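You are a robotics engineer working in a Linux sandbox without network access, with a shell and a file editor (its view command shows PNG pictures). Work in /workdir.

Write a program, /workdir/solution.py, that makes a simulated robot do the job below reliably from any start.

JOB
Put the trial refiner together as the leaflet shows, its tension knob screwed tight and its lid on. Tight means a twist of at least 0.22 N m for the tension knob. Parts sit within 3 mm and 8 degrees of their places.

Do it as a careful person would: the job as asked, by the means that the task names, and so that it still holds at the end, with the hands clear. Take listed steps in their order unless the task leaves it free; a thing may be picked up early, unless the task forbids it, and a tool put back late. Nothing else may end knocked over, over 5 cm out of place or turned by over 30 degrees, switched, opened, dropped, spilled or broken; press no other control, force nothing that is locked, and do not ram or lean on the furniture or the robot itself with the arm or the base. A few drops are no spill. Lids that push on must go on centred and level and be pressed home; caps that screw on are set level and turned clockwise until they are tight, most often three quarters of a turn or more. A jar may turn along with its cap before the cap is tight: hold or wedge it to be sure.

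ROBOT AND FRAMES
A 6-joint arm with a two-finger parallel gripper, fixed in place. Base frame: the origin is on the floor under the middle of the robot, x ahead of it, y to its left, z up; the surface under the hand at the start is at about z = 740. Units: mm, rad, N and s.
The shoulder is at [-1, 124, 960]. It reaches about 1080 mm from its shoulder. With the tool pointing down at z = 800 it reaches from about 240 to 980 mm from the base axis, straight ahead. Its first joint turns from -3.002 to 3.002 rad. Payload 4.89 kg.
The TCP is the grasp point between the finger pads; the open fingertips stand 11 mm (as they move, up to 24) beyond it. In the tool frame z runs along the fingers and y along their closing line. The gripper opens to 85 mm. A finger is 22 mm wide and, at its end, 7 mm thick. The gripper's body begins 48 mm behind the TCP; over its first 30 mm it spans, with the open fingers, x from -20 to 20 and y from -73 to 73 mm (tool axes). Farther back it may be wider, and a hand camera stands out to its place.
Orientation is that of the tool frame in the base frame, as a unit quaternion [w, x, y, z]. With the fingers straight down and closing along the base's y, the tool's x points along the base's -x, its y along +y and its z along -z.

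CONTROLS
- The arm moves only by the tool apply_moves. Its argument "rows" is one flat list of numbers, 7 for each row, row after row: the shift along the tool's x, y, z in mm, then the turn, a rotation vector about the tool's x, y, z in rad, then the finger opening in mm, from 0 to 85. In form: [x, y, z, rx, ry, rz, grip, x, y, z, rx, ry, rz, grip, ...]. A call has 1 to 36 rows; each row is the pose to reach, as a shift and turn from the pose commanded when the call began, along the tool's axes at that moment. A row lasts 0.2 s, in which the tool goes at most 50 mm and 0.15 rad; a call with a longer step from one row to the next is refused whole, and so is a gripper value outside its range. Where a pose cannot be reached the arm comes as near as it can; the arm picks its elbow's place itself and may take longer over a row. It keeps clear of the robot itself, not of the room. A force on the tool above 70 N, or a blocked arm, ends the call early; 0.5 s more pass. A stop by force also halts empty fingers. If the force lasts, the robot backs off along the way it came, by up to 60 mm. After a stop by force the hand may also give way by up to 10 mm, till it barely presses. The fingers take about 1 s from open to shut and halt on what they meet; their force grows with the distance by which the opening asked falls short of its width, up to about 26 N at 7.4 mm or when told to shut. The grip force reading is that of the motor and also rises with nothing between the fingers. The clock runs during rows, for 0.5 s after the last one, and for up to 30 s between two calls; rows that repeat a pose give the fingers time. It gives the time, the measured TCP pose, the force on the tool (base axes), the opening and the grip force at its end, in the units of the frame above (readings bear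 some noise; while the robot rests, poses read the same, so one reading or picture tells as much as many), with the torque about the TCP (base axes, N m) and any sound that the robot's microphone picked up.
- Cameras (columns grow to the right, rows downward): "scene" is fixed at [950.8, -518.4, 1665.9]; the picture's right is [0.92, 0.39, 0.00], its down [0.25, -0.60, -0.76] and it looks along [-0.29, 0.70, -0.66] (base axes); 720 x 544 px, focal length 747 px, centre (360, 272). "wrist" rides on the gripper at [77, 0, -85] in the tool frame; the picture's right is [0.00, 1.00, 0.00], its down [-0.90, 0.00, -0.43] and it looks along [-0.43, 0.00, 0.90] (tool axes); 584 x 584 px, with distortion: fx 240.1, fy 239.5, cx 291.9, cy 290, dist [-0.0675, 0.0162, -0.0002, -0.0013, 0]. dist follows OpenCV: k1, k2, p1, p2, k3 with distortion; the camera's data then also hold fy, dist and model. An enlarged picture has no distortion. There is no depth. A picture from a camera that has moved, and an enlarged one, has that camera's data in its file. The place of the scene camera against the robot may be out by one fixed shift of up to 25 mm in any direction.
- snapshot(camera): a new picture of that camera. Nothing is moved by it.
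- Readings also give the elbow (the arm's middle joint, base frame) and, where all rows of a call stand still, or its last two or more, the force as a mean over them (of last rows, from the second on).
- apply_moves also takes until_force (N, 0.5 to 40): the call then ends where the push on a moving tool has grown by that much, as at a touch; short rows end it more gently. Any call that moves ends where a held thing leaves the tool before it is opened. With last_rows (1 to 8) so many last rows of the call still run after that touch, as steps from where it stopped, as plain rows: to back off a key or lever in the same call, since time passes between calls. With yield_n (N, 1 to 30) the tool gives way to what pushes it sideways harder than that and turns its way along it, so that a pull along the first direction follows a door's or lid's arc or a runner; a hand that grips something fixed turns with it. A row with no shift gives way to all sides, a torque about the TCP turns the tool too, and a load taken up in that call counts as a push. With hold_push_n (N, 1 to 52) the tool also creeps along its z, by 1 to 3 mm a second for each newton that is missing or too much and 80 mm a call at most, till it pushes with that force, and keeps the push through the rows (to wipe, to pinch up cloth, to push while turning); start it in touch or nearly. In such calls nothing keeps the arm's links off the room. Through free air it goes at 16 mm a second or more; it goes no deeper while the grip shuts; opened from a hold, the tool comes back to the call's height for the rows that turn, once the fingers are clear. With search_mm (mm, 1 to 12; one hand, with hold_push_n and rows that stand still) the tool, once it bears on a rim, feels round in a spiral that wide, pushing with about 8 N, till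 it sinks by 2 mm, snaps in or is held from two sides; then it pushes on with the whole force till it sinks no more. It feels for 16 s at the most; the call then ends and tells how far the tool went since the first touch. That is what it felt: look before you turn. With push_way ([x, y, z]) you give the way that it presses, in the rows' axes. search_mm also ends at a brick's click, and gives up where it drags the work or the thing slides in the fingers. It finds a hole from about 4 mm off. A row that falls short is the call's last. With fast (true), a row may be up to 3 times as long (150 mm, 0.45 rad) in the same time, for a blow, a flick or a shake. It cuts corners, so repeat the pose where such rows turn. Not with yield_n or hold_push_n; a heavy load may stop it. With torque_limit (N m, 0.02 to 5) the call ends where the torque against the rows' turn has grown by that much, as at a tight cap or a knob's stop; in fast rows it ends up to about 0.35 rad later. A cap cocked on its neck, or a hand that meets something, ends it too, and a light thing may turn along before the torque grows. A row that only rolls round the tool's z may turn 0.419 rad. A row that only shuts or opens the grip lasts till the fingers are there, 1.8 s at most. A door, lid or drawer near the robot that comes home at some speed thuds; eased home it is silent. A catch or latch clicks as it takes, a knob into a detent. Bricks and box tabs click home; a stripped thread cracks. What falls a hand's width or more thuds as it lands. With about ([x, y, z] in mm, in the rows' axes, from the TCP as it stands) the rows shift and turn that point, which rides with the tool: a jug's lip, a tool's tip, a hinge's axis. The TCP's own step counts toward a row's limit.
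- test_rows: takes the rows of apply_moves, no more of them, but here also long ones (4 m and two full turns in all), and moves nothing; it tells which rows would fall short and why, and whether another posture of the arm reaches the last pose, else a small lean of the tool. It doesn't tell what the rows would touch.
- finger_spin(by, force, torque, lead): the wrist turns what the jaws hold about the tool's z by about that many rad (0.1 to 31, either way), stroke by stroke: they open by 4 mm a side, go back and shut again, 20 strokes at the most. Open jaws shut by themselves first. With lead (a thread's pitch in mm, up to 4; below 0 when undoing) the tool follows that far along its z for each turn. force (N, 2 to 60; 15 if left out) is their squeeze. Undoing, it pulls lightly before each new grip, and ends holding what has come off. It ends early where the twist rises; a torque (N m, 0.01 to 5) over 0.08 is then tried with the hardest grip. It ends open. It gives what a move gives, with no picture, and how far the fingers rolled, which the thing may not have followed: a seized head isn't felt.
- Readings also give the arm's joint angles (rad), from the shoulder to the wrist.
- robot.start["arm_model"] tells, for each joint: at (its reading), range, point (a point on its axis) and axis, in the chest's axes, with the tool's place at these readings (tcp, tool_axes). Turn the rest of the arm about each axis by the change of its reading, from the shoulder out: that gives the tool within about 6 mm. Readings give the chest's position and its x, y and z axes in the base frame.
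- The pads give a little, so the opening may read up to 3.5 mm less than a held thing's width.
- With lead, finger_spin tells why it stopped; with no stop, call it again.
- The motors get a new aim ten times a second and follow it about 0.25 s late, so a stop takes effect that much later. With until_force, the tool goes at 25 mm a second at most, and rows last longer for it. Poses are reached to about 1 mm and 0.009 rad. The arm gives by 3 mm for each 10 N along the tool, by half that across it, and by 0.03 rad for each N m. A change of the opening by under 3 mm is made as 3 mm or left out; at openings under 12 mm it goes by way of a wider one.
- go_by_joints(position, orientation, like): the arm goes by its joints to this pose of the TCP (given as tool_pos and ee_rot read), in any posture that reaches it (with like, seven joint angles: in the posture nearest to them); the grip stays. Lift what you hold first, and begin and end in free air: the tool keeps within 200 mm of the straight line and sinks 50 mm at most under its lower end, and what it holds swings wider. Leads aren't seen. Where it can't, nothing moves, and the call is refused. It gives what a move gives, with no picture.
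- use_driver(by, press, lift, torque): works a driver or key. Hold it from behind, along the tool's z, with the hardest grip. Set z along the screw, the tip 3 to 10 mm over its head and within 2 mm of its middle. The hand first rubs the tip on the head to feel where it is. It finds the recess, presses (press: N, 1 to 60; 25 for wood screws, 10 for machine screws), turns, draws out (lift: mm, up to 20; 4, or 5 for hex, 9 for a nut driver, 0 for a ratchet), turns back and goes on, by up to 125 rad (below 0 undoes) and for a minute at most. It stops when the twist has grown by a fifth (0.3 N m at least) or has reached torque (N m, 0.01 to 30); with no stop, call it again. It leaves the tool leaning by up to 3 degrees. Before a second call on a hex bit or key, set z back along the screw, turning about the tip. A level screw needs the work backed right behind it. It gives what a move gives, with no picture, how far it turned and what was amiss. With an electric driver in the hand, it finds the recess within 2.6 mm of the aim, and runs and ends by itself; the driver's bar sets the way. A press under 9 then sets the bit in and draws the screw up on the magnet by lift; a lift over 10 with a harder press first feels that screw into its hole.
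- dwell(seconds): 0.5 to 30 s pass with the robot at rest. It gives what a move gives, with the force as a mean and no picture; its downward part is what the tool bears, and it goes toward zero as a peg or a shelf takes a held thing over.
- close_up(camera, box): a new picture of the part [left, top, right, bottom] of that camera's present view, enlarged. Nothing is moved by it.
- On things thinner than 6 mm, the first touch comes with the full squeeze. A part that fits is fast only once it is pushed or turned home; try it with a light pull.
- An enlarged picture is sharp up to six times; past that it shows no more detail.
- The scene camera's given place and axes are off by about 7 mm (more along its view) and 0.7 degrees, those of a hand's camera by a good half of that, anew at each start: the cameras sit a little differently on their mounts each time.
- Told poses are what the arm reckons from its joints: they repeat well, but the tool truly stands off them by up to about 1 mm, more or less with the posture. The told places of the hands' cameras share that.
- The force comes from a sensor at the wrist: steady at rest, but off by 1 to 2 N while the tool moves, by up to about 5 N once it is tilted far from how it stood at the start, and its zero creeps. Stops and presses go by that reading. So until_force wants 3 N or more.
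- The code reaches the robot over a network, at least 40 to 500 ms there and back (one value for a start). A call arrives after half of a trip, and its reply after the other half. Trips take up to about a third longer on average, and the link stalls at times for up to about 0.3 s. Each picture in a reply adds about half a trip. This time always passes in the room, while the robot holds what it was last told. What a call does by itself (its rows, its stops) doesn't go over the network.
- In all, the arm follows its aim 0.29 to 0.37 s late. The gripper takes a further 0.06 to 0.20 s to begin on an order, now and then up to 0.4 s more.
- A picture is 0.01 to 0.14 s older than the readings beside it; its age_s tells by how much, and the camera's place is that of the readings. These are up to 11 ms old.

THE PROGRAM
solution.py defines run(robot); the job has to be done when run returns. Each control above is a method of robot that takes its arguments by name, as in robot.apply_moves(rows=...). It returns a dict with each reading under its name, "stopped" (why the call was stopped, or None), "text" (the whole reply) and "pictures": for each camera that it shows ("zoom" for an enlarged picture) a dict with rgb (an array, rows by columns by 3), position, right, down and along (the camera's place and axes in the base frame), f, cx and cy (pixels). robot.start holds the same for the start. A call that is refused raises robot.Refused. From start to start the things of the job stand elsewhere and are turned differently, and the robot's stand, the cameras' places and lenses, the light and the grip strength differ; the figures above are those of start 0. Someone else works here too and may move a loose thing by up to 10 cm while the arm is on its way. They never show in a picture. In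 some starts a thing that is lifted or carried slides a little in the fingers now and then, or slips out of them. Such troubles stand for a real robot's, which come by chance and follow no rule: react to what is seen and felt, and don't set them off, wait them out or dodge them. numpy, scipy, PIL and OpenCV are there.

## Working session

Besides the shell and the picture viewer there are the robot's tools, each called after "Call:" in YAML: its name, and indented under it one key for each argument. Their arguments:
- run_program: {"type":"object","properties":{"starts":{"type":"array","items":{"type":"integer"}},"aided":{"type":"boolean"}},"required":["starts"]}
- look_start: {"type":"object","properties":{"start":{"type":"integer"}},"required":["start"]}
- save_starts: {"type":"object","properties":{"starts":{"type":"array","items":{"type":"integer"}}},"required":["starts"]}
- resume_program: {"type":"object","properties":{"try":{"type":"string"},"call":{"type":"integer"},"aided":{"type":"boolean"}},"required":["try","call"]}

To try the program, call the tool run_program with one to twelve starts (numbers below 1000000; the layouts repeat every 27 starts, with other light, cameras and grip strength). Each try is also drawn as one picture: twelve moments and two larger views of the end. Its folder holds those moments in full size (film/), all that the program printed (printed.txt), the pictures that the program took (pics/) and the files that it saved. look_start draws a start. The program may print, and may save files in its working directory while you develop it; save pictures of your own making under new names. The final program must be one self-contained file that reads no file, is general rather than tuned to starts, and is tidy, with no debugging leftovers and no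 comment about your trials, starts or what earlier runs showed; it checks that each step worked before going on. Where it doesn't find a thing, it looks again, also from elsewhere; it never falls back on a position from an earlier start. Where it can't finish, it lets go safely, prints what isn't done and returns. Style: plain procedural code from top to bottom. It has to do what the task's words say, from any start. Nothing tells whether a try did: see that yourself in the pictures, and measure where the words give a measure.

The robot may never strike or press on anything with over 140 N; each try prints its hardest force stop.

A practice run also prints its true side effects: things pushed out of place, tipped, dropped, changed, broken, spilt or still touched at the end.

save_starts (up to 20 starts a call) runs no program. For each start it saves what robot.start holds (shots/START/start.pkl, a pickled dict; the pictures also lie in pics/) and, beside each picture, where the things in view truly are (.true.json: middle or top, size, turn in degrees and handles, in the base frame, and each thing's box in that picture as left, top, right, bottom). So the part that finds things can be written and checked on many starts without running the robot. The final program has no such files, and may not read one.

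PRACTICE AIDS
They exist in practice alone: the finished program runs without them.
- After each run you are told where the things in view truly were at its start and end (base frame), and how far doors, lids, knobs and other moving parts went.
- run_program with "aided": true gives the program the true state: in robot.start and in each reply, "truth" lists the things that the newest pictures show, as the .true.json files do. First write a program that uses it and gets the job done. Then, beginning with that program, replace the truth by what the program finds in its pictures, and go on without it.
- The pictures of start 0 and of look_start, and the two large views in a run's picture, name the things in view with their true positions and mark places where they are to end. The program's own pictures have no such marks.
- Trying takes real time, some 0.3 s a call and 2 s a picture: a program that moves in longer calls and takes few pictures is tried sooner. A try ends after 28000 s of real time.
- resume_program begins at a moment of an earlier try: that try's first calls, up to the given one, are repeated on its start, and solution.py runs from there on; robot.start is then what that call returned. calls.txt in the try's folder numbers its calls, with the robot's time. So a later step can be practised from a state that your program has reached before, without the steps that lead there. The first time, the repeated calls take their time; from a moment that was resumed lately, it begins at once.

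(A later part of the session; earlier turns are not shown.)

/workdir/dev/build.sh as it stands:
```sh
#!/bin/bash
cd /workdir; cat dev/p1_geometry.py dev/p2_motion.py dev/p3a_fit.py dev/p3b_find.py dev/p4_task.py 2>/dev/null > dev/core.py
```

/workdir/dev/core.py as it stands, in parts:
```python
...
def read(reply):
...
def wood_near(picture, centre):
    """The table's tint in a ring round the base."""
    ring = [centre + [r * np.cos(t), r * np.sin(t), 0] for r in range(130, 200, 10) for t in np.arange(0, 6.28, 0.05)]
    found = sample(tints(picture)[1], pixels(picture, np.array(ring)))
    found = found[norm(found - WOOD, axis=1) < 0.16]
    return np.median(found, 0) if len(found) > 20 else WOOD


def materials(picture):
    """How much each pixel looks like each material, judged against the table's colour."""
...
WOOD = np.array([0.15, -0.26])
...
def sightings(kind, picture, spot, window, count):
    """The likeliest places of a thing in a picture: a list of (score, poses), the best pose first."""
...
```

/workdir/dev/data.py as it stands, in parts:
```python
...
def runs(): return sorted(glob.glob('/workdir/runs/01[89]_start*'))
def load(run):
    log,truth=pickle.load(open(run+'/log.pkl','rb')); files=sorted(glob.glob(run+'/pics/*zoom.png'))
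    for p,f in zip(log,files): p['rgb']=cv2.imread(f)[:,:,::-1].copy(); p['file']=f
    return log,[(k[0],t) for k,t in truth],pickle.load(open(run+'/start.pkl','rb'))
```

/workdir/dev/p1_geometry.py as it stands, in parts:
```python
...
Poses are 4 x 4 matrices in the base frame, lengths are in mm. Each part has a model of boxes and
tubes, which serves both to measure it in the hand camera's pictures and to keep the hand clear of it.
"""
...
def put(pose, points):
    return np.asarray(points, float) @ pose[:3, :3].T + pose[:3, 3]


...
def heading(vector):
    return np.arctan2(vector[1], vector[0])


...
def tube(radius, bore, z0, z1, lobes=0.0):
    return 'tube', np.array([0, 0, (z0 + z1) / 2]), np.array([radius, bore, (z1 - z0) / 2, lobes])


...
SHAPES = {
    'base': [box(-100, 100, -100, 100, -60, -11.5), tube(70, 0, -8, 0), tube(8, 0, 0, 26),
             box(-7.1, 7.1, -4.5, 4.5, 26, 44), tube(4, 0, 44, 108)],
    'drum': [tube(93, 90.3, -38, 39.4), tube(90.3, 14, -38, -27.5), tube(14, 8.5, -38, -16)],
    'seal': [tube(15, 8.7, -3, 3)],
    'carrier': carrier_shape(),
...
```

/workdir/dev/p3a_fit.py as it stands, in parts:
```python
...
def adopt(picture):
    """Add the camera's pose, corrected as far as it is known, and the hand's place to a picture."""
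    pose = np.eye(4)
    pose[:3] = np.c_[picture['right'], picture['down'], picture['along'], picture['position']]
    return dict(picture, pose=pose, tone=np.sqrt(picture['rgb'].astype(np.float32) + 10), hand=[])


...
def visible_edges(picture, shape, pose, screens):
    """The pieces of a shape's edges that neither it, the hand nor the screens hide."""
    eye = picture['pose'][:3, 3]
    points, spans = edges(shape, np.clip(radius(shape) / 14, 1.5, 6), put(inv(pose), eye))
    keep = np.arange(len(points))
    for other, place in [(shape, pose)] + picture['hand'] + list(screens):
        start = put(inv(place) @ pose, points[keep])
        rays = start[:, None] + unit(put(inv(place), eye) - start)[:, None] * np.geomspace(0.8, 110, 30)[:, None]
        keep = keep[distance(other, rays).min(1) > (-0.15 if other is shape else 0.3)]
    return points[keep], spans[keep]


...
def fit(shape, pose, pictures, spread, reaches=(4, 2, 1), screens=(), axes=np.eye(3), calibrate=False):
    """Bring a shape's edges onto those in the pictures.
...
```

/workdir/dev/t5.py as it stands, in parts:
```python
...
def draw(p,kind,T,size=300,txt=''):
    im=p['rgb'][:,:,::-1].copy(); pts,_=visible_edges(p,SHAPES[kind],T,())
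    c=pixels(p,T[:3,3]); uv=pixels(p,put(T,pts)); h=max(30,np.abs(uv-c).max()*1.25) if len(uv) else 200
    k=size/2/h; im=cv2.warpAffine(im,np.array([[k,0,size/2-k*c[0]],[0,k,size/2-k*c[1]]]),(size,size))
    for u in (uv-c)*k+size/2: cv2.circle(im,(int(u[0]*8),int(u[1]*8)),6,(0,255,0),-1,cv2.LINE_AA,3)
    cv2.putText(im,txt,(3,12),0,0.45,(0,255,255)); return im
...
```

View /tmp/m.png

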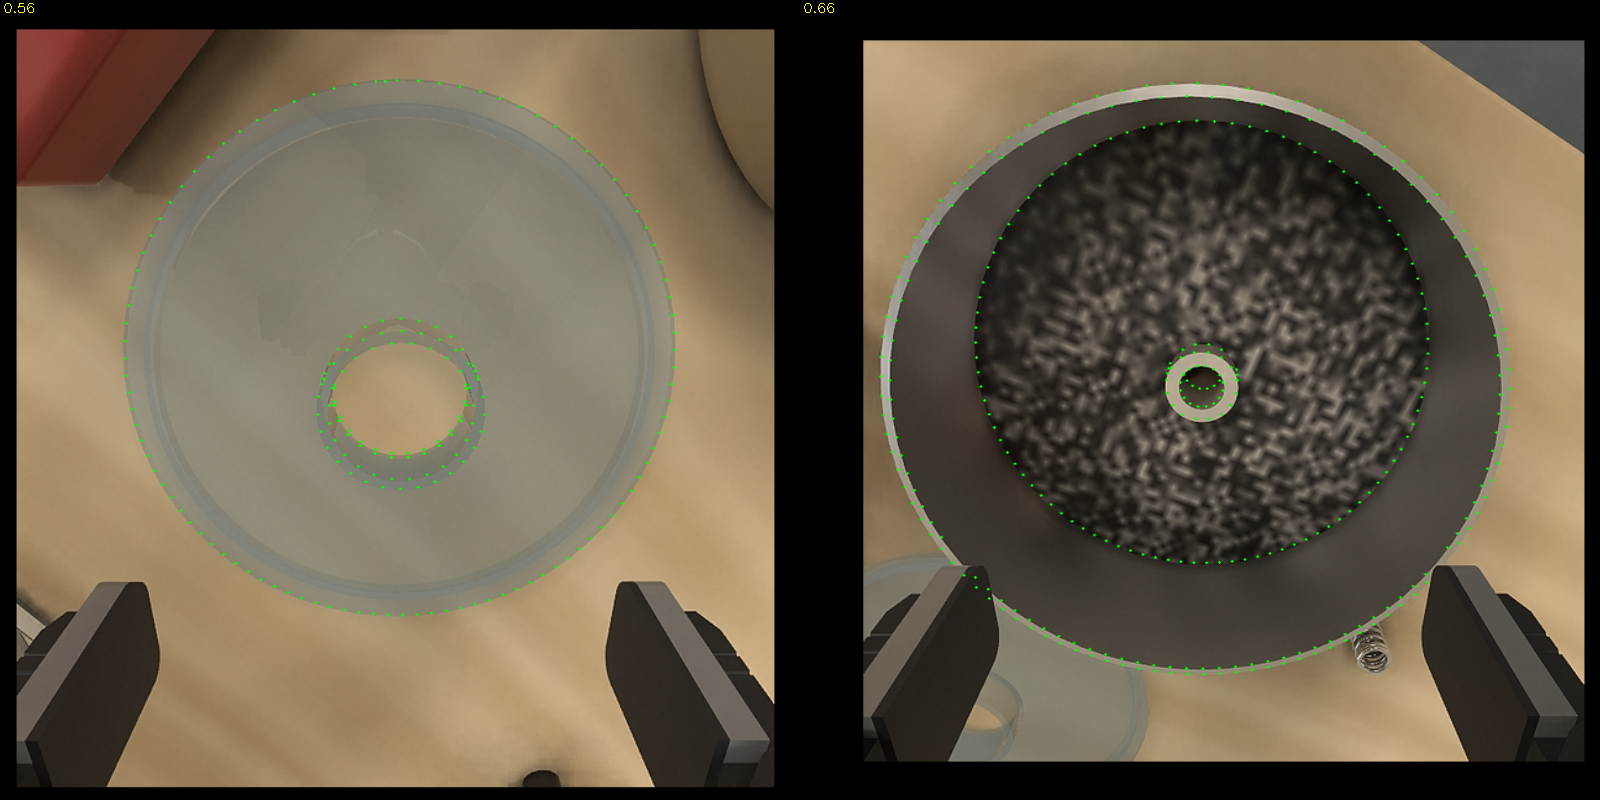

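```bash
cd /workdir/dev; python - <<'E'
s=open('p1_geometry.py').read()
s=s.replace("[tube(93, 90.3, -38, 39.4), tube(90.3, 14, -38, -27.5), tube(14, 8.5, -38, -16)]","[tube(93, 90.8, -38, 38.3), tube(90.8, 14, -38, -28), tube(14, 8.5, -38, -16)]")
open('p1_geometry.py','w').write(s)
s=open('p3a_fit.py').read()
s=s.replace("np.geomspace(0.8, 110, 30)","np.geomspace(0.8, 220, 44)")
open('p3a_fit.py','w').write(s)
E
./build.sh
cat > t8.py <<'E'
from t5 import *
import json,glob
tiles=[]; LT={}
for run in data.runs():
    log,truth,start=data.load(run)
    for k,t in truth:
        if k=='leaflet': LT[int(run[-2:])%27]=t
for s in range(27):
    st=pickle.load(open(f'../shots/{s}/start.pkl','rb')); p=adopt(st['pictures']['scene']); p['wood']=WOOD
    b=[t for t in json.load(open(f'../shots/{s}/pics/000_scene.true.json'))['things'] if 'base' in t['name']][0]
    t0=time.time(); f=sightings('base',p,np.array([600,0,740.]),750,2); T=f[0][1][0]
    p=adopt(st['pictures']['scene']); p['wood']=wood_near(p,put(T,[0,0,-70]))
    off=np.r_[b['centre'][:2]-T[:2,3],0]
    g=sightings('leaflet',p,put(T,[0,0,-70]),500,2); L=g[0][1][0]
    L2,sup=fit(SHAPES['leaflet'],L,[p],[20,20,5,.03,.03,.1],(20,12,8,5,3))
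    t=LT.get(s)
    print(s,'%.2f %.2f'%(f[0][0],f[1][0] if f[1:] else 0),off[:2].round(),'leaf %.2f %.2f'%(g[0][0],g[1][0] if g[1:] else 0),(L2-L)[:3,3].round(),*([(L2[:3,3]+off-t['centre']).round(),round(np.degrees(heading(L2[:2,0]))-t['yaw'])%180] if t else []),'%.1fs'%(time.time()-t0))
    tiles.append(draw(p,'leaflet',L2,250,str(s)))
cv2.imwrite('/tmp/m.png',np.vstack([np.hstack(tiles[i:i+7]) for i in (0,7,14,20)]))
E
python t8.py
```

```text
0 0.37 0.00 [-59.  18.] leaf 0.64 0.48 [ -4.  14. -12.] 0.4s
1 0.57 0.29 [ -8. -18.] leaf 0.62 0.27 [18.  6.  2.] 0.5s
2 0.59 0.33 [-24.  16.] leaf 0.69 0.45 [-27.   7.  -2.] 0.4s
3 0.58 0.33 [ 6. 24.] leaf 0.64 0.42 [25.  4. -2.] 0.4s
4 0.57 0.32 [27. -9.] leaf 0.64 0.33 [4. 6. 1.] [-9.  4.  1.] 0 0.4s
5 0.51 0.00 [ -5. -13.] leaf 0.68 0.40 [14. -4.  3.] [ -2. -11.   3.] 179 0.4s
6 0.34 0.00 [-43.  52.] leaf 0.66 0.38 [-4. 17. -8.] 0.4s
7 0.59 0.31 [-13. -28.] leaf 0.68 0.58 [43. 42. -4.] [23. 29. -4.] 5 0.4s
8 0.57 0.33 [-21.  12.] leaf 0.67 0.35 [ 16. -13.  -5.] [ 4. -3. -5.] 6 0.4s
9 0.38 0.00 [-96.  58.] leaf 0.64 0.40 [-12. -28.  -1.] 0.4s
10 0.40 0.00 [-55.  -4.] leaf 0.58 0.45 [ 2. 22.  1.] 0.4s
11 0.57 0.00 [-14.  17.] leaf 0.49 0.36 [-4. -4.  1.] 0.4s
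12 0.57 0.29 [ 7. -8.] leaf 0.62 0.45 [-19. -20.   2.] [-14. -33.   2.] 0 0.4s
13 0.37 0.00 [-42.  20.] leaf 0.60 0.54 [ -6.  26. -13.] 0.4s
14 0.56 0.00 [-20.  -8.] leaf 0.54 0.46 [16.  5. -2.] [ 5. 42. -2.] 144 0.4s
15 0.62 0.26 [  1. -30.] leaf 0.54 0.46 [  2.  21. -10.] [ -2.  11. -10.] 6 0.4s
16 0.60 0.33 [-35.   8.] leaf 0.64 0.40 [16.  5. -3.] 0.4s
17 0.59 0.34 [14. -1.] leaf 0.72 0.43 [16. -1. -0.] [19. 10. -0.] 3 0.4s
18 0.58 0.31 [-21. -17.] leaf 0.64 0.42 [-23.  -5.  -6.] 0.4s
19 0.38 0.27 [-4. 35.] leaf 0.47 0.47 [-2. 12.  5.] 0.4s
20 0.59 0.36 [  3. -18.] leaf 0.48 0.43 [-9.  6. -2.] [43. 12. -2.] 5 0.4s
21 0.39 0.00 [-41. -12.] leaf 0.60 0.45 [-7.  6. -2.] 0.4s
22 0.62 0.31 [27. 21.] leaf 0.54 0.47 [ -5. -13.  -1.] 0.4s
23 0.57 0.31 [  0. -23.] leaf 0.58 0.35 [-22.  24.   2.] [-28.  21.   2.] 179 0.4s
24 0.33 0.17 [-50.  39.] leaf 0.51 0.28 [ 0.  4. -0.] 0.4s
25 0.59 0.29 [-13.  -9.] leaf 0.58 0.39 [-15. -10.  -0.] 0.4s
26 0.54 0.00 [-14. -17.] leaf 0.62 0.33 [19. 21.  2.] [2. 1. 2.] 1 0.4s
```

View /tmp/m.png

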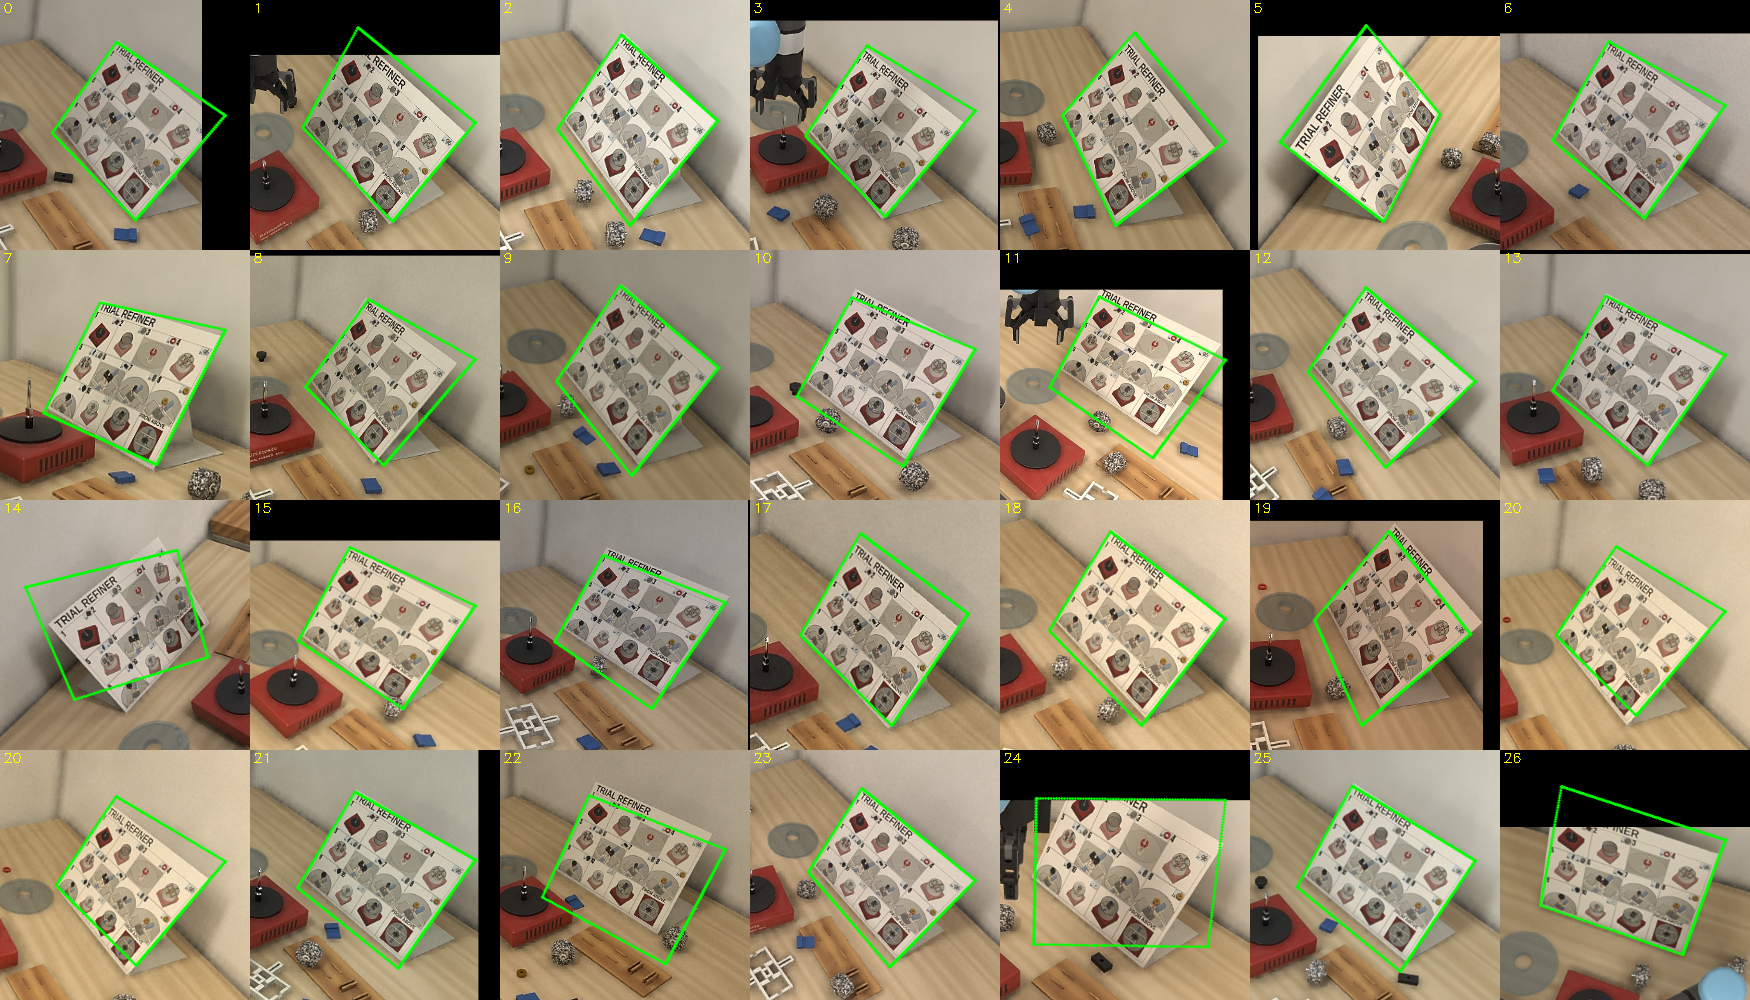

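```bash
cd /workdir/dev; cat > t9.py <<'E'
from t5 import *
tiles=[]
for s in (0,9,24,6):
    st=pickle.load(open(f'../shots/{s}/start.pkl','rb')); p=adopt(st['pictures']['scene']); p['wood']=WOOD; m=materials(p)
    tiles.append(np.vstack([p['rgb'][:,:,::-1],(np.dstack([m['grey'],m['wood'],m['red']])*255).astype(np.uint8)]))
cv2.imwrite('/tmp/m.png',cv2.resize(np.hstack(tiles),None,fx=.55,fy=.55,interpolation=cv2.INTER_AREA))
E
python t9.py
```

```text
(no output)
```

View /tmp/m.png

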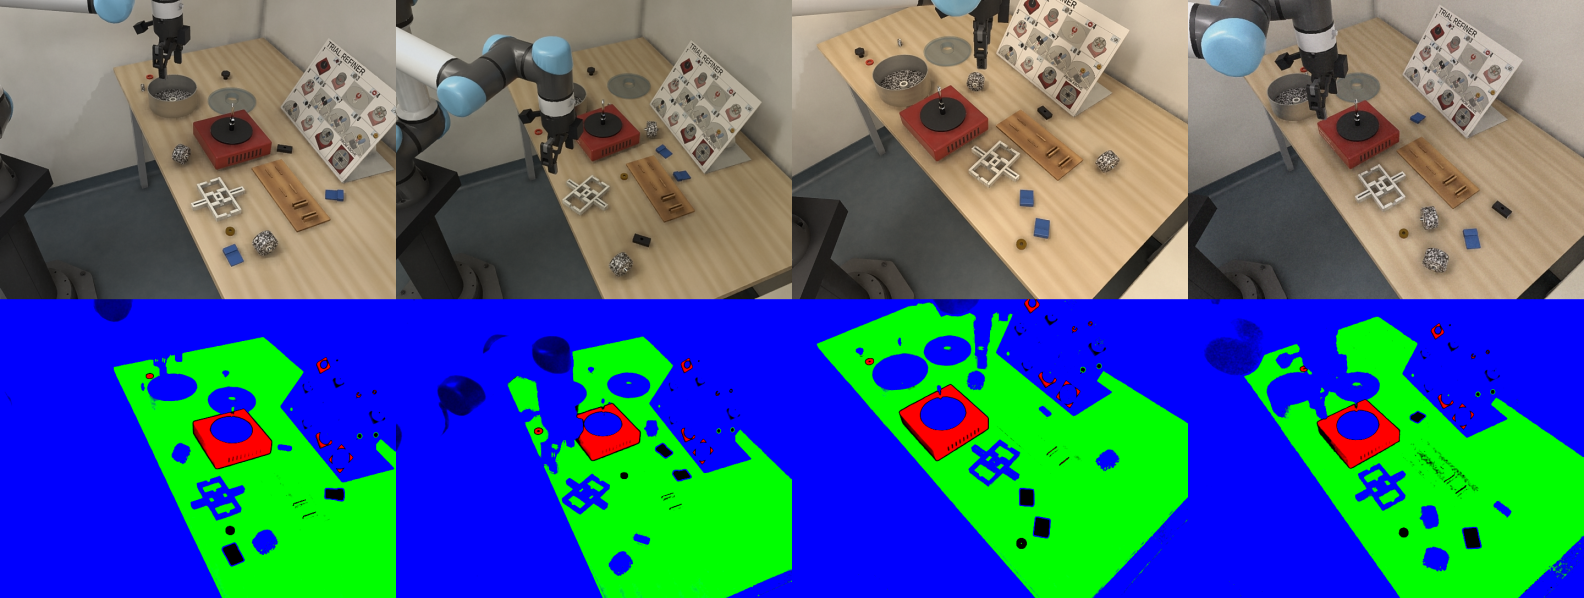

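```bash
cd /workdir; ls dev; cat dev/build.sh; cat dev/p1_geometry.py
```

```text
build.sh
cal.pkl
core.py
data.py
e1.py
e10.py
e11.py
e12.py
e13.py
e14.py
e2.py
e3.py
e4.py
e5.py
e6.py
e7.py
e8.py
e9.py
geo.py
gview.py
lib0.py
lib1.py
lib2.py
meas.py
meas2.py
mont.py
p1_geometry.py
p2_motion.py
p3a_fit.py
p3b_find.py
t1.py
t2.py
t3.py
t4.py
t5.py
t6.py
t7.py
t8.py
t9.py
#!/bin/bash
cd /workdir; cat dev/p1_geometry.py dev/p2_motion.py dev/p3a_fit.py dev/p3b_find.py dev/p4_task.py 2>/dev/null > dev/core.py
"""Put the trial refiner together: drum, seal, carrier, rollers, wipers, block, spring, collar, knob, lid.

Poses are 4 x 4 matrices in the base frame, lengths are in mm. Each part has a model of boxes and
tubes, which serves both to measure it in the hand camera's pictures and to keep the hand clear of it.
"""
import cv2
import numpy as np
from numpy.linalg import inv, norm
from scipy.spatial.transform import Rotation

S = {}          # the robot, its last readings and what is known of the work place


class Trouble(Exception):
    """A step that cannot be finished."""


# ---------------------------------------------------------------- poses and shapes

def shift(x=0.0, y=0.0, z=0.0):
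    pose = np.eye(4)
    pose[:3, 3] = x, y, z
    return pose


def turn(x=0.0, y=0.0, z=0.0):
    pose = np.eye(4)
    pose[:3, :3] = Rotation.from_rotvec([x, y, z]).as_matrix()
    return pose


def from_row(row):
    return shift(*row[:3]) @ turn(*row[3:6])


def as_row(pose):
    return np.r_[pose[:3, 3], Rotation.from_matrix(pose[:3, :3]).as_rotvec()]


def put(pose, points):
    return np.asarray(points, float) @ pose[:3, :3].T + pose[:3, 3]


def unit(vector):
    return vector / (norm(vector, axis=-1, keepdims=True) + 1e-12)


def heading(vector):
    return np.arctan2(vector[1], vector[0])


def angle(a, b):
    return np.arccos(np.clip(np.dot(a, b), -1, 1))


def box(x0, x1, y0, y1, z0, z1):
    return 'box', np.array([x0 + x1, y0 + y1, z0 + z1]) / 2, np.abs([x1 - x0, y1 - y0, z1 - z0]) / 2


def tube(radius, bore, z0, z1, lobes=0.0):
    return 'tube', np.array([0, 0, (z0 + z1) / 2]), np.array([radius, bore, (z1 - z0) / 2, lobes])


def distance(shape, points):
    """Signed distance from a shape to points in its frame."""
    best = np.full(points.shape[:-1], 1e3)
    for form, centre, size in shape:
        q = points - centre
        if form == 'box':
            d = np.abs(q) - size
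        else:
            r = np.hypot(q[..., 0], q[..., 1])
            outer = size[0] + (size[3] * np.cos(6 * np.arctan2(q[..., 1], q[..., 0])) if size[3] else 0)
            d = np.stack([np.maximum(r - outer, size[1] - r if size[1] else -1e3), np.abs(q[..., 2]) - size[2]], -1)
        best = np.minimum(best, norm(np.maximum(d, 0), axis=-1) + np.minimum(d.max(-1), 0))
    return best


def edges(shape, pitch, eye=None):
    """Middles and spans of short pieces of a shape's edges, with its tubes' outlines as seen from eye."""
    lines = []
    for form, centre, size in shape:
        if form == 'box':
            for axis in range(3):
                run = np.linspace(-1, 1, max(2, int(2 * size[axis] / pitch)) + 1)
                for a, b in ((-1, -1), (-1, 1), (1, -1), (1, 1)):
                    lines.append(centre + np.roll(np.c_[run, 0 * run + a, 0 * run + b], axis, 1) * size)
            continue
        for radius, lobes in ((size[0], size[3]), (size[1], 0)):
            if radius:
                t = np.linspace(0, 2 * np.pi, max(16, int(2 * np.pi * radius / pitch)) + 1)
                r = radius + lobes * np.cos(6 * t)
                lines += [centre + np.c_[r * np.cos(t), r * np.sin(t), 0 * t + z] for z in (-size[2], size[2])]
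        if eye is None:
            sides = np.arange(8) * np.pi / 4
        else:
            spread = np.arccos(min(1, size[0] / (norm(eye[:2]) + 1e-9)))
            sides = [] if size[3] else heading(eye) + np.array([spread, -spread])
        z = np.linspace(-size[2], size[2], max(2, int(2 * size[2] / pitch)) + 1)
        lines += [centre + np.c_[0 * z + size[0] * np.cos(t), 0 * z + size[0] * np.sin(t), z] for t in sides]
    return np.vstack([(l[1:] + l[:-1]) / 2 for l in lines]), np.vstack([l[1:] - l[:-1] for l in lines])


def carrier_shape():
    shape = []
    for s in (-1, 1):
        shape += [box(-71.7, 71.7, 32.2 * s, 39 * s, -9, 9), box(-8.7, 8.7, 79.5 * s, 84 * s, -9, 9),
                  box(7.5 * s, 14.5 * s, -12, 12, -9, 9), box(-7.5, 7.5, 4.9 * s, 12 * s, -9, 9),
                  box(63.6 * s, 71.7 * s, -5.7, 5.7, -9, -3), box(14.5 * s, 26.6 * s, -5.7, 5.7, -9, -3)]
        for t in (-1, 1):
            shape += [box(2.55 * t, 8.7 * t, 39 * s, 79.5 * s, -9, 9),
                      box(63.6 * s, 71.7 * s, 5.7 * t, 32.2 * t, -9, 8),
                      box(14.5 * s, 26.6 * s, 5.7 * t, 32.2 * t, -9, 8)]
    return shape


def board_shape():
    shape = [box(-135, 135, -55, 55, -4, 4)]
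    for s in (-1, 1):
        shape += [box(x + 2.6 * s, x + 7.6 * s, -22, 22, 4, 19.7) for x in (60, 110)]
        shape += [box(x - 20, x + 20, 15.8 * s, 19.8 * s, 4, 7) for x in (-90, -5)]
    return shape


# A part's frame lies in its middle, with z along its bore, its axle or (wiper) towards its head.
# The base's frame lies in the middle of its platter, with x along the spindle's flats.
SHAPES = {
    'base': [box(-100, 100, -100, 100, -60, -11.5), tube(70, 0, -8, 0), tube(8, 0, 0, 26),
             box(-7.1, 7.1, -4.5, 4.5, 26, 44), tube(4, 0, 44, 108)],
    'drum': [tube(93, 90.8, -38, 38.3), tube(90.8, 14, -38, -28), tube(14, 8.5, -38, -16)],
    'seal': [tube(15, 8.7, -3, 3)],
    'carrier': carrier_shape(),
    'roller': [tube(29.7, 0, -16.7, 16.7), tube(9, 0, -17.3, 17.3), tube(4.9, 0, -25.7, 25.7)],
    'wiper': [box(-7, 7, -18.5, 18.5, 8, 26), box(-2, 2, -18.5, 18.5, -26, 8)],
    'block': [box(-25, 25, -12, 12, -7, 7), tube(4.6, 0, -7.05, 7.05)],
    'spring': [tube(8.6, 6.3, -12.5, 12.2)],
    'collar': [tube(13, 4.5, -4, 4)],
    'knob': [tube(17.6, 0, 3.5, 15, 1.15), tube(9, 0, -15, 3.5)],
    'lid': [tube(94, 23.5, -8, -4), tube(27, 23.5, -4, 14)],
    'board': board_shape(),
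    'leaflet': [box(-210, 210, -163, 163, -3, 0)],
}


def fingertip(opening):
    """How far the fingertips stand beyond the TCP."""
    return np.sqrt(57 ** 2 - (opening / 2 - 5) ** 2) - 32.3


def hand_shape(opening):
    tip, y = fingertip(opening), opening / 2
    shape = [box(-20, 20, -24, 24, -105, -48), box(-20, 20, -43, 43, -105, -65), tube(40, 0, -290, -105),
             box(-55, -32, -13, 13, -123, -85), box(64, 98, -13, 13, -118, -86)]
    for s in (-1, 1):
        shape += [box(-11, 11, y * s, (y + 7) * s, tip - 37.5, tip),
                  box(-7.5, 7.5, (y + 7) * s, (y + 14) * s, tip - 37.5, tip - 6.5),
                  box(-15, 15, y * s, (y + 34) * s, tip - 58, tip - 37.5),
                  box(-19, 19, min(y, 20) * s, max(68, y + 34) * s, -100, tip - 58)]
    return shape


def clearance(shape, pose, things):
    """Least distance between a shape at a pose and a list of (shape, pose)."""
    points = put(pose, edges(shape, 7)[0])
    least = 1e3
    for other, place in things:
        near = distance(other, put(inv(place), points)).min()
        if near < 25:
            near = min(near, distance(shape, put(inv(pose) @ place, edges(other, 5)[0])).min())
        least = min(least, near)
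    return least
```

```bash
cd /workdir; cat dev/p2_motion.py dev/p3a_fit.py
```

```text
# ---------------------------------------------------------------- the arm

DOWN = turn(y=np.pi)
SHOULDER = np.array([60.0, 0.0, 960.0])
FULL_STRETCH = 808
ROLL_LIMIT = 2.88


def wrist_axes(position, along):
    """The arm's stretch, and the axes of its first two wrist joints, for a TCP and a tool direction."""
    wrist = position - 242 * along - SHOULDER
    swing = heading(wrist) - np.arcsin(min(1, 134 / norm(wrist[:2])))
    side = np.array([-np.sin(swing), np.cos(swing), 0])
    out = unit(np.cross(along, side))
    return norm(wrist - 134 * side - 100 * out), side, out


def roll_of(pose):
    out = wrist_axes(pose[:3, 3], pose[:3, 2])[2]
    return np.arctan2(np.cross(pose[:3, 0], out) @ pose[:3, 2], -pose[:3, 0] @ out)


def rolled(position, along, roll):
    """The tool pose with this position and direction in which the last joint reads roll."""
    out = wrist_axes(position, along)[2]
    pose = shift(*position)
    pose[:3, :3] = np.c_[-out, np.cross(out, along), along]
    return pose @ turn(z=roll)


def reachable(pose):
    stretch, side, _ = wrist_axes(pose[:3, 3], pose[:3, 2])
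    return 250 < stretch < FULL_STRETCH and abs(side @ pose[:3, 2]) < 0.87 and abs(roll_of(pose)) < ROLL_LIMIT


def drawn_in(pose):
    """The pose, brought towards the robot until the arm reaches it."""
    position, along = pose[:3, 3].copy(), pose[:3, 2]
    while wrist_axes(position, along)[0] > FULL_STRETCH - 1:
        position[:2] -= 3 * unit((position - 242 * along - SHOULDER)[:2])
    return rolled(position, along, roll_of(pose))


def between(start, goal, share):
    position = start[:3, 3] + share * (goal[:3, 3] - start[:3, 3])
    along = unit(start[:3, 2] + share * (goal[:3, 2] - start[:3, 2]))
    pose = rolled(position, along, roll_of(start) + share * (roll_of(goal) - roll_of(start)))
    return drawn_in(pose) if share < 1 else pose


def read(reply):
    w, x, y, z = reply['ee_rot']
    S['tool'] = shift(*reply['tool_pos']) @ turn(*Rotation.from_quat([x, y, z, w]).as_rotvec())
    S['width'] = reply['grip_width']
    S['force'] = np.array(reply.get('mean force', reply['ft_force']))
    S['reply'] = reply
    return reply


def send(poses, **options):
    """Run one call through these tool poses. Returns why it stopped early, or None."""
    rows = [[*as_row(inv(S['aim']) @ pose), S['grip']] for pose in poses]
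    reply = read(S['robot'].apply_moves(rows=[float(v) for row in rows for v in row], **options))
    way = unit(poses[-1][:3, 3] - S['aim'][:3, 3])
    error = as_row(inv(poses[-1]) @ S['tool'])
    if 'hold_push_n' in options or norm(error[3:]) > 0.02:
        S['aim'] = S['tool']
    elif reply['stopped']:
        S['aim'] = shift(*way * (way @ (S['tool'] - poses[-1])[:3, 3])) @ poses[-1]
    else:
        S['aim'] = poses[-1] @ from_row(error * (0.25 * way.any() if norm(error[:3]) < 1.5 else 1))
    return reply['stopped']


def move(goal, pace=45, rest=0, **options):
    """Go straight to a pose, by pace mm a row, and stand for rest rows. Returns why it stopped early, or None."""
    start = S['aim']
    swing = abs(roll_of(goal) - roll_of(start)) + angle(start[:3, 2], goal[:3, 2])
    count = int(max(norm((goal - start)[:3, 3]) / pace, swing / 0.14)) + 1
    while True:
        poses = [between(start, goal, (k + 1) / count) for k in range(count)]
        steps = np.array([as_row(inv(a) @ b) for a, b in zip([start] + poses, poses)])
        if norm(steps[:, :3], axis=1).max() < 48 and norm(steps[:, 3:], axis=1).max() < 0.14:
            break
        count += 1 + count // 8
    poses += [goal] * rest
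    while poses:
        batch = 36 if swing < 2 else 18
        stopped = send(poses[:batch], **options)
        if stopped:
            return stopped
        poses = poses[batch:]
    return None


def rise(height, **options):
    return move(shift(z=height) @ S['aim'], **options)


def set_grip(opening):
    S['grip'] = float(np.clip(opening, 0, 85))
    return send([S['aim']] * 4)



# ---------------------------------------------------------------- measuring in pictures

def adopt(picture):
    """Add the camera's pose, corrected as far as it is known, and the hand's place to a picture."""
    pose = np.eye(4)
    pose[:3] = np.c_[picture['right'], picture['down'], picture['along'], picture['position']]
    return dict(picture, pose=pose, tone=np.sqrt(picture['rgb'].astype(np.float32) + 10), hand=[])


def pixels(picture, points):
    q = put(inv(picture['pose']), points)
    return picture['f'] * q[..., :2] / np.maximum(q[..., 2:], 1) + [picture['cx'], picture['cy']]


def on_level(picture, pixel, level):
    """Where the ray through a pixel meets a level plane."""
    ray = picture['pose'][:3, :3] @ [pixel[0] - picture['cx'], pixel[1] - picture['cy'], picture['f']]
    return picture['pose'][:3, 3] + ray * (level - picture['pose'][2, 3]) / min(ray[2], -1)


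def sample(image, spots):
    flat = spots.reshape(len(spots), -1, 2).astype(np.float32)
    found = cv2.remap(image, flat, None, cv2.INTER_LINEAR, borderMode=cv2.BORDER_REPLICATE)
    return found.reshape(spots.shape[:-1] + image.shape[2:])


def radius(shape):
    return max(norm(np.abs(centre) + (size if form == 'box' else [size[0], 0, size[2]])) for form, centre, size in shape)


def visible_edges(picture, shape, pose, screens):
    """The pieces of a shape's edges that neither it, the hand nor the screens hide."""
    eye = picture['pose'][:3, 3]
    points, spans = edges(shape, np.clip(radius(shape) / 14, 1.5, 6), put(inv(pose), eye))
    keep = np.arange(len(points))
    for other, place in [(shape, pose)] + picture['hand'] + list(screens):
        start = put(inv(place) @ pose, points[keep])
        rays = start[:, None] + unit(put(inv(place), eye) - start)[:, None] * np.geomspace(0.8, 220, 44)[:, None]
        keep = keep[distance(other, rays).min(1) > (-0.15 if other is shape else 0.3)]
    return points[keep], spans[keep]


def nearest_edges(picture, points, spans, reach):
    """For each edge piece: the picture's normal to it, the way in mm to an edge within reach, and its weight."""
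    middle = pixels(picture, points)
    along = pixels(picture, points + spans) - middle
    normal = unit(along[:, ::-1] * [1, -1])
    scale = picture['f'] / np.median(put(inv(picture['pose']), points)[:, 2])
    step = max(0.5, reach * scale / 10)
    spots = (middle[:, None, None] + normal[:, None, None] * step * np.arange(-11, 12)[:, None, None]
             + along[:, None, None] * np.linspace(-0.5, 0.5, 5)[:, None])
    tones = sample(cv2.GaussianBlur(picture['tone'], (0, 0), max(0.7, 0.7 * step)), spots).mean(2)
    slope = norm(tones[:, 2:] - tones[:, :-2], axis=2)
    peak = (slope[:, 1:-1] >= slope[:, 2:]) & (slope[:, 1:-1] >= slope[:, :-2])
    best = np.argmax(slope[:, 1:-1] * peak * np.exp(-0.5 * (np.arange(-9, 10) / 6) ** 2), 1) + 1
    before, top, after = (slope[np.arange(len(best)), best + k] for k in (-1, 0, 1))
    way = (best - 10 + np.clip(0.5 * (before - after) / (before - 2 * top + after - 1e-6), -0.5, 0.5)) * step / scale
    inside = ((middle > 4) & (middle < np.array(picture['rgb'].shape[1::-1]) - 5)).all(1)
    usable = inside & (norm(along, axis=1) > 0.25 * scale * norm(spans, axis=1))
    return normal[usable], way[usable], (np.clip(top / 0.6 - 0.15, 0, 1) * peak.any(1))[usable], points[usable]


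def fit(shape, pose, pictures, spread, reaches=(4, 2, 1), screens=(), axes=np.eye(3), calibrate=False):
    """Bring a shape's edges onto those in the pictures.

    spread tells how far the pose may be off, as shifts along and turns about the given axes. With calibrate
    the hand camera's mount is corrected too. Returns the pose and the share of the edges that were found.
    """
    stiffness = 1 / np.r_[spread, np.array([8, 8, 15, 0.02, 0.02, 0.02]) * (1 if calibrate else 1e-6)] ** 2
    moved, support = np.zeros(12), 0.0
    for level, reach in enumerate(reaches):
        if level % 2 == 0:
            outlines = [visible_edges(picture, shape, pose, screens) for picture in pictures]
        for _ in range(2):
            rows, ways, weights = [], [], []
            for picture, (points, spans) in zip(pictures, outlines):
                if len(points) < 8:
                    continue
                normal, way, weight, points = nearest_edges(picture, put(pose, points), spans @ pose[:3, :3].T, reach)
                q = put(inv(picture['pose']), points)
                push = np.c_[normal, -(normal * q[:, :2]).sum(1) / q[:, 2]]
                world = push @ picture['pose'][:3, :3].T
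                rows.append(np.c_[world @ axes, np.cross(points - pose[:3, 3], world) @ axes, -push, np.cross(push, q)])
                ways.append(way)
                weights.append(weight)
            if sum(map(len, ways)) < 8:
                return pose, 0.0
            rows, ways, weights = np.vstack(rows), np.hstack(ways), np.hstack(weights)
            change = np.zeros(12)
            for width in reach * np.array([0.6, 0.4, 0.25, 0.15, 0.15]) + 0.1:
                trust = weights / (1 + ((ways - rows @ change) / width) ** 2) / (3 * width) ** 2
                change = np.linalg.solve(rows.T * trust @ rows + np.diag(stiffness),
                                         rows.T * trust @ ways - stiffness * moved)
            moved += change
            pose = shift(*pose[:3, 3] + axes @ change[:3]) @ turn(*axes @ change[3:6]) @ shift(*-pose[:3, 3]) @ pose
            support = np.mean(weights * (np.abs(ways - rows @ change) < 0.5))
            if calibrate:
                S['mount'] = S['mount'] @ from_row(change[6:])
                for picture in pictures:
                    picture['pose'] = picture['pose'] @ from_row(change[6:])
    return pose, support
```

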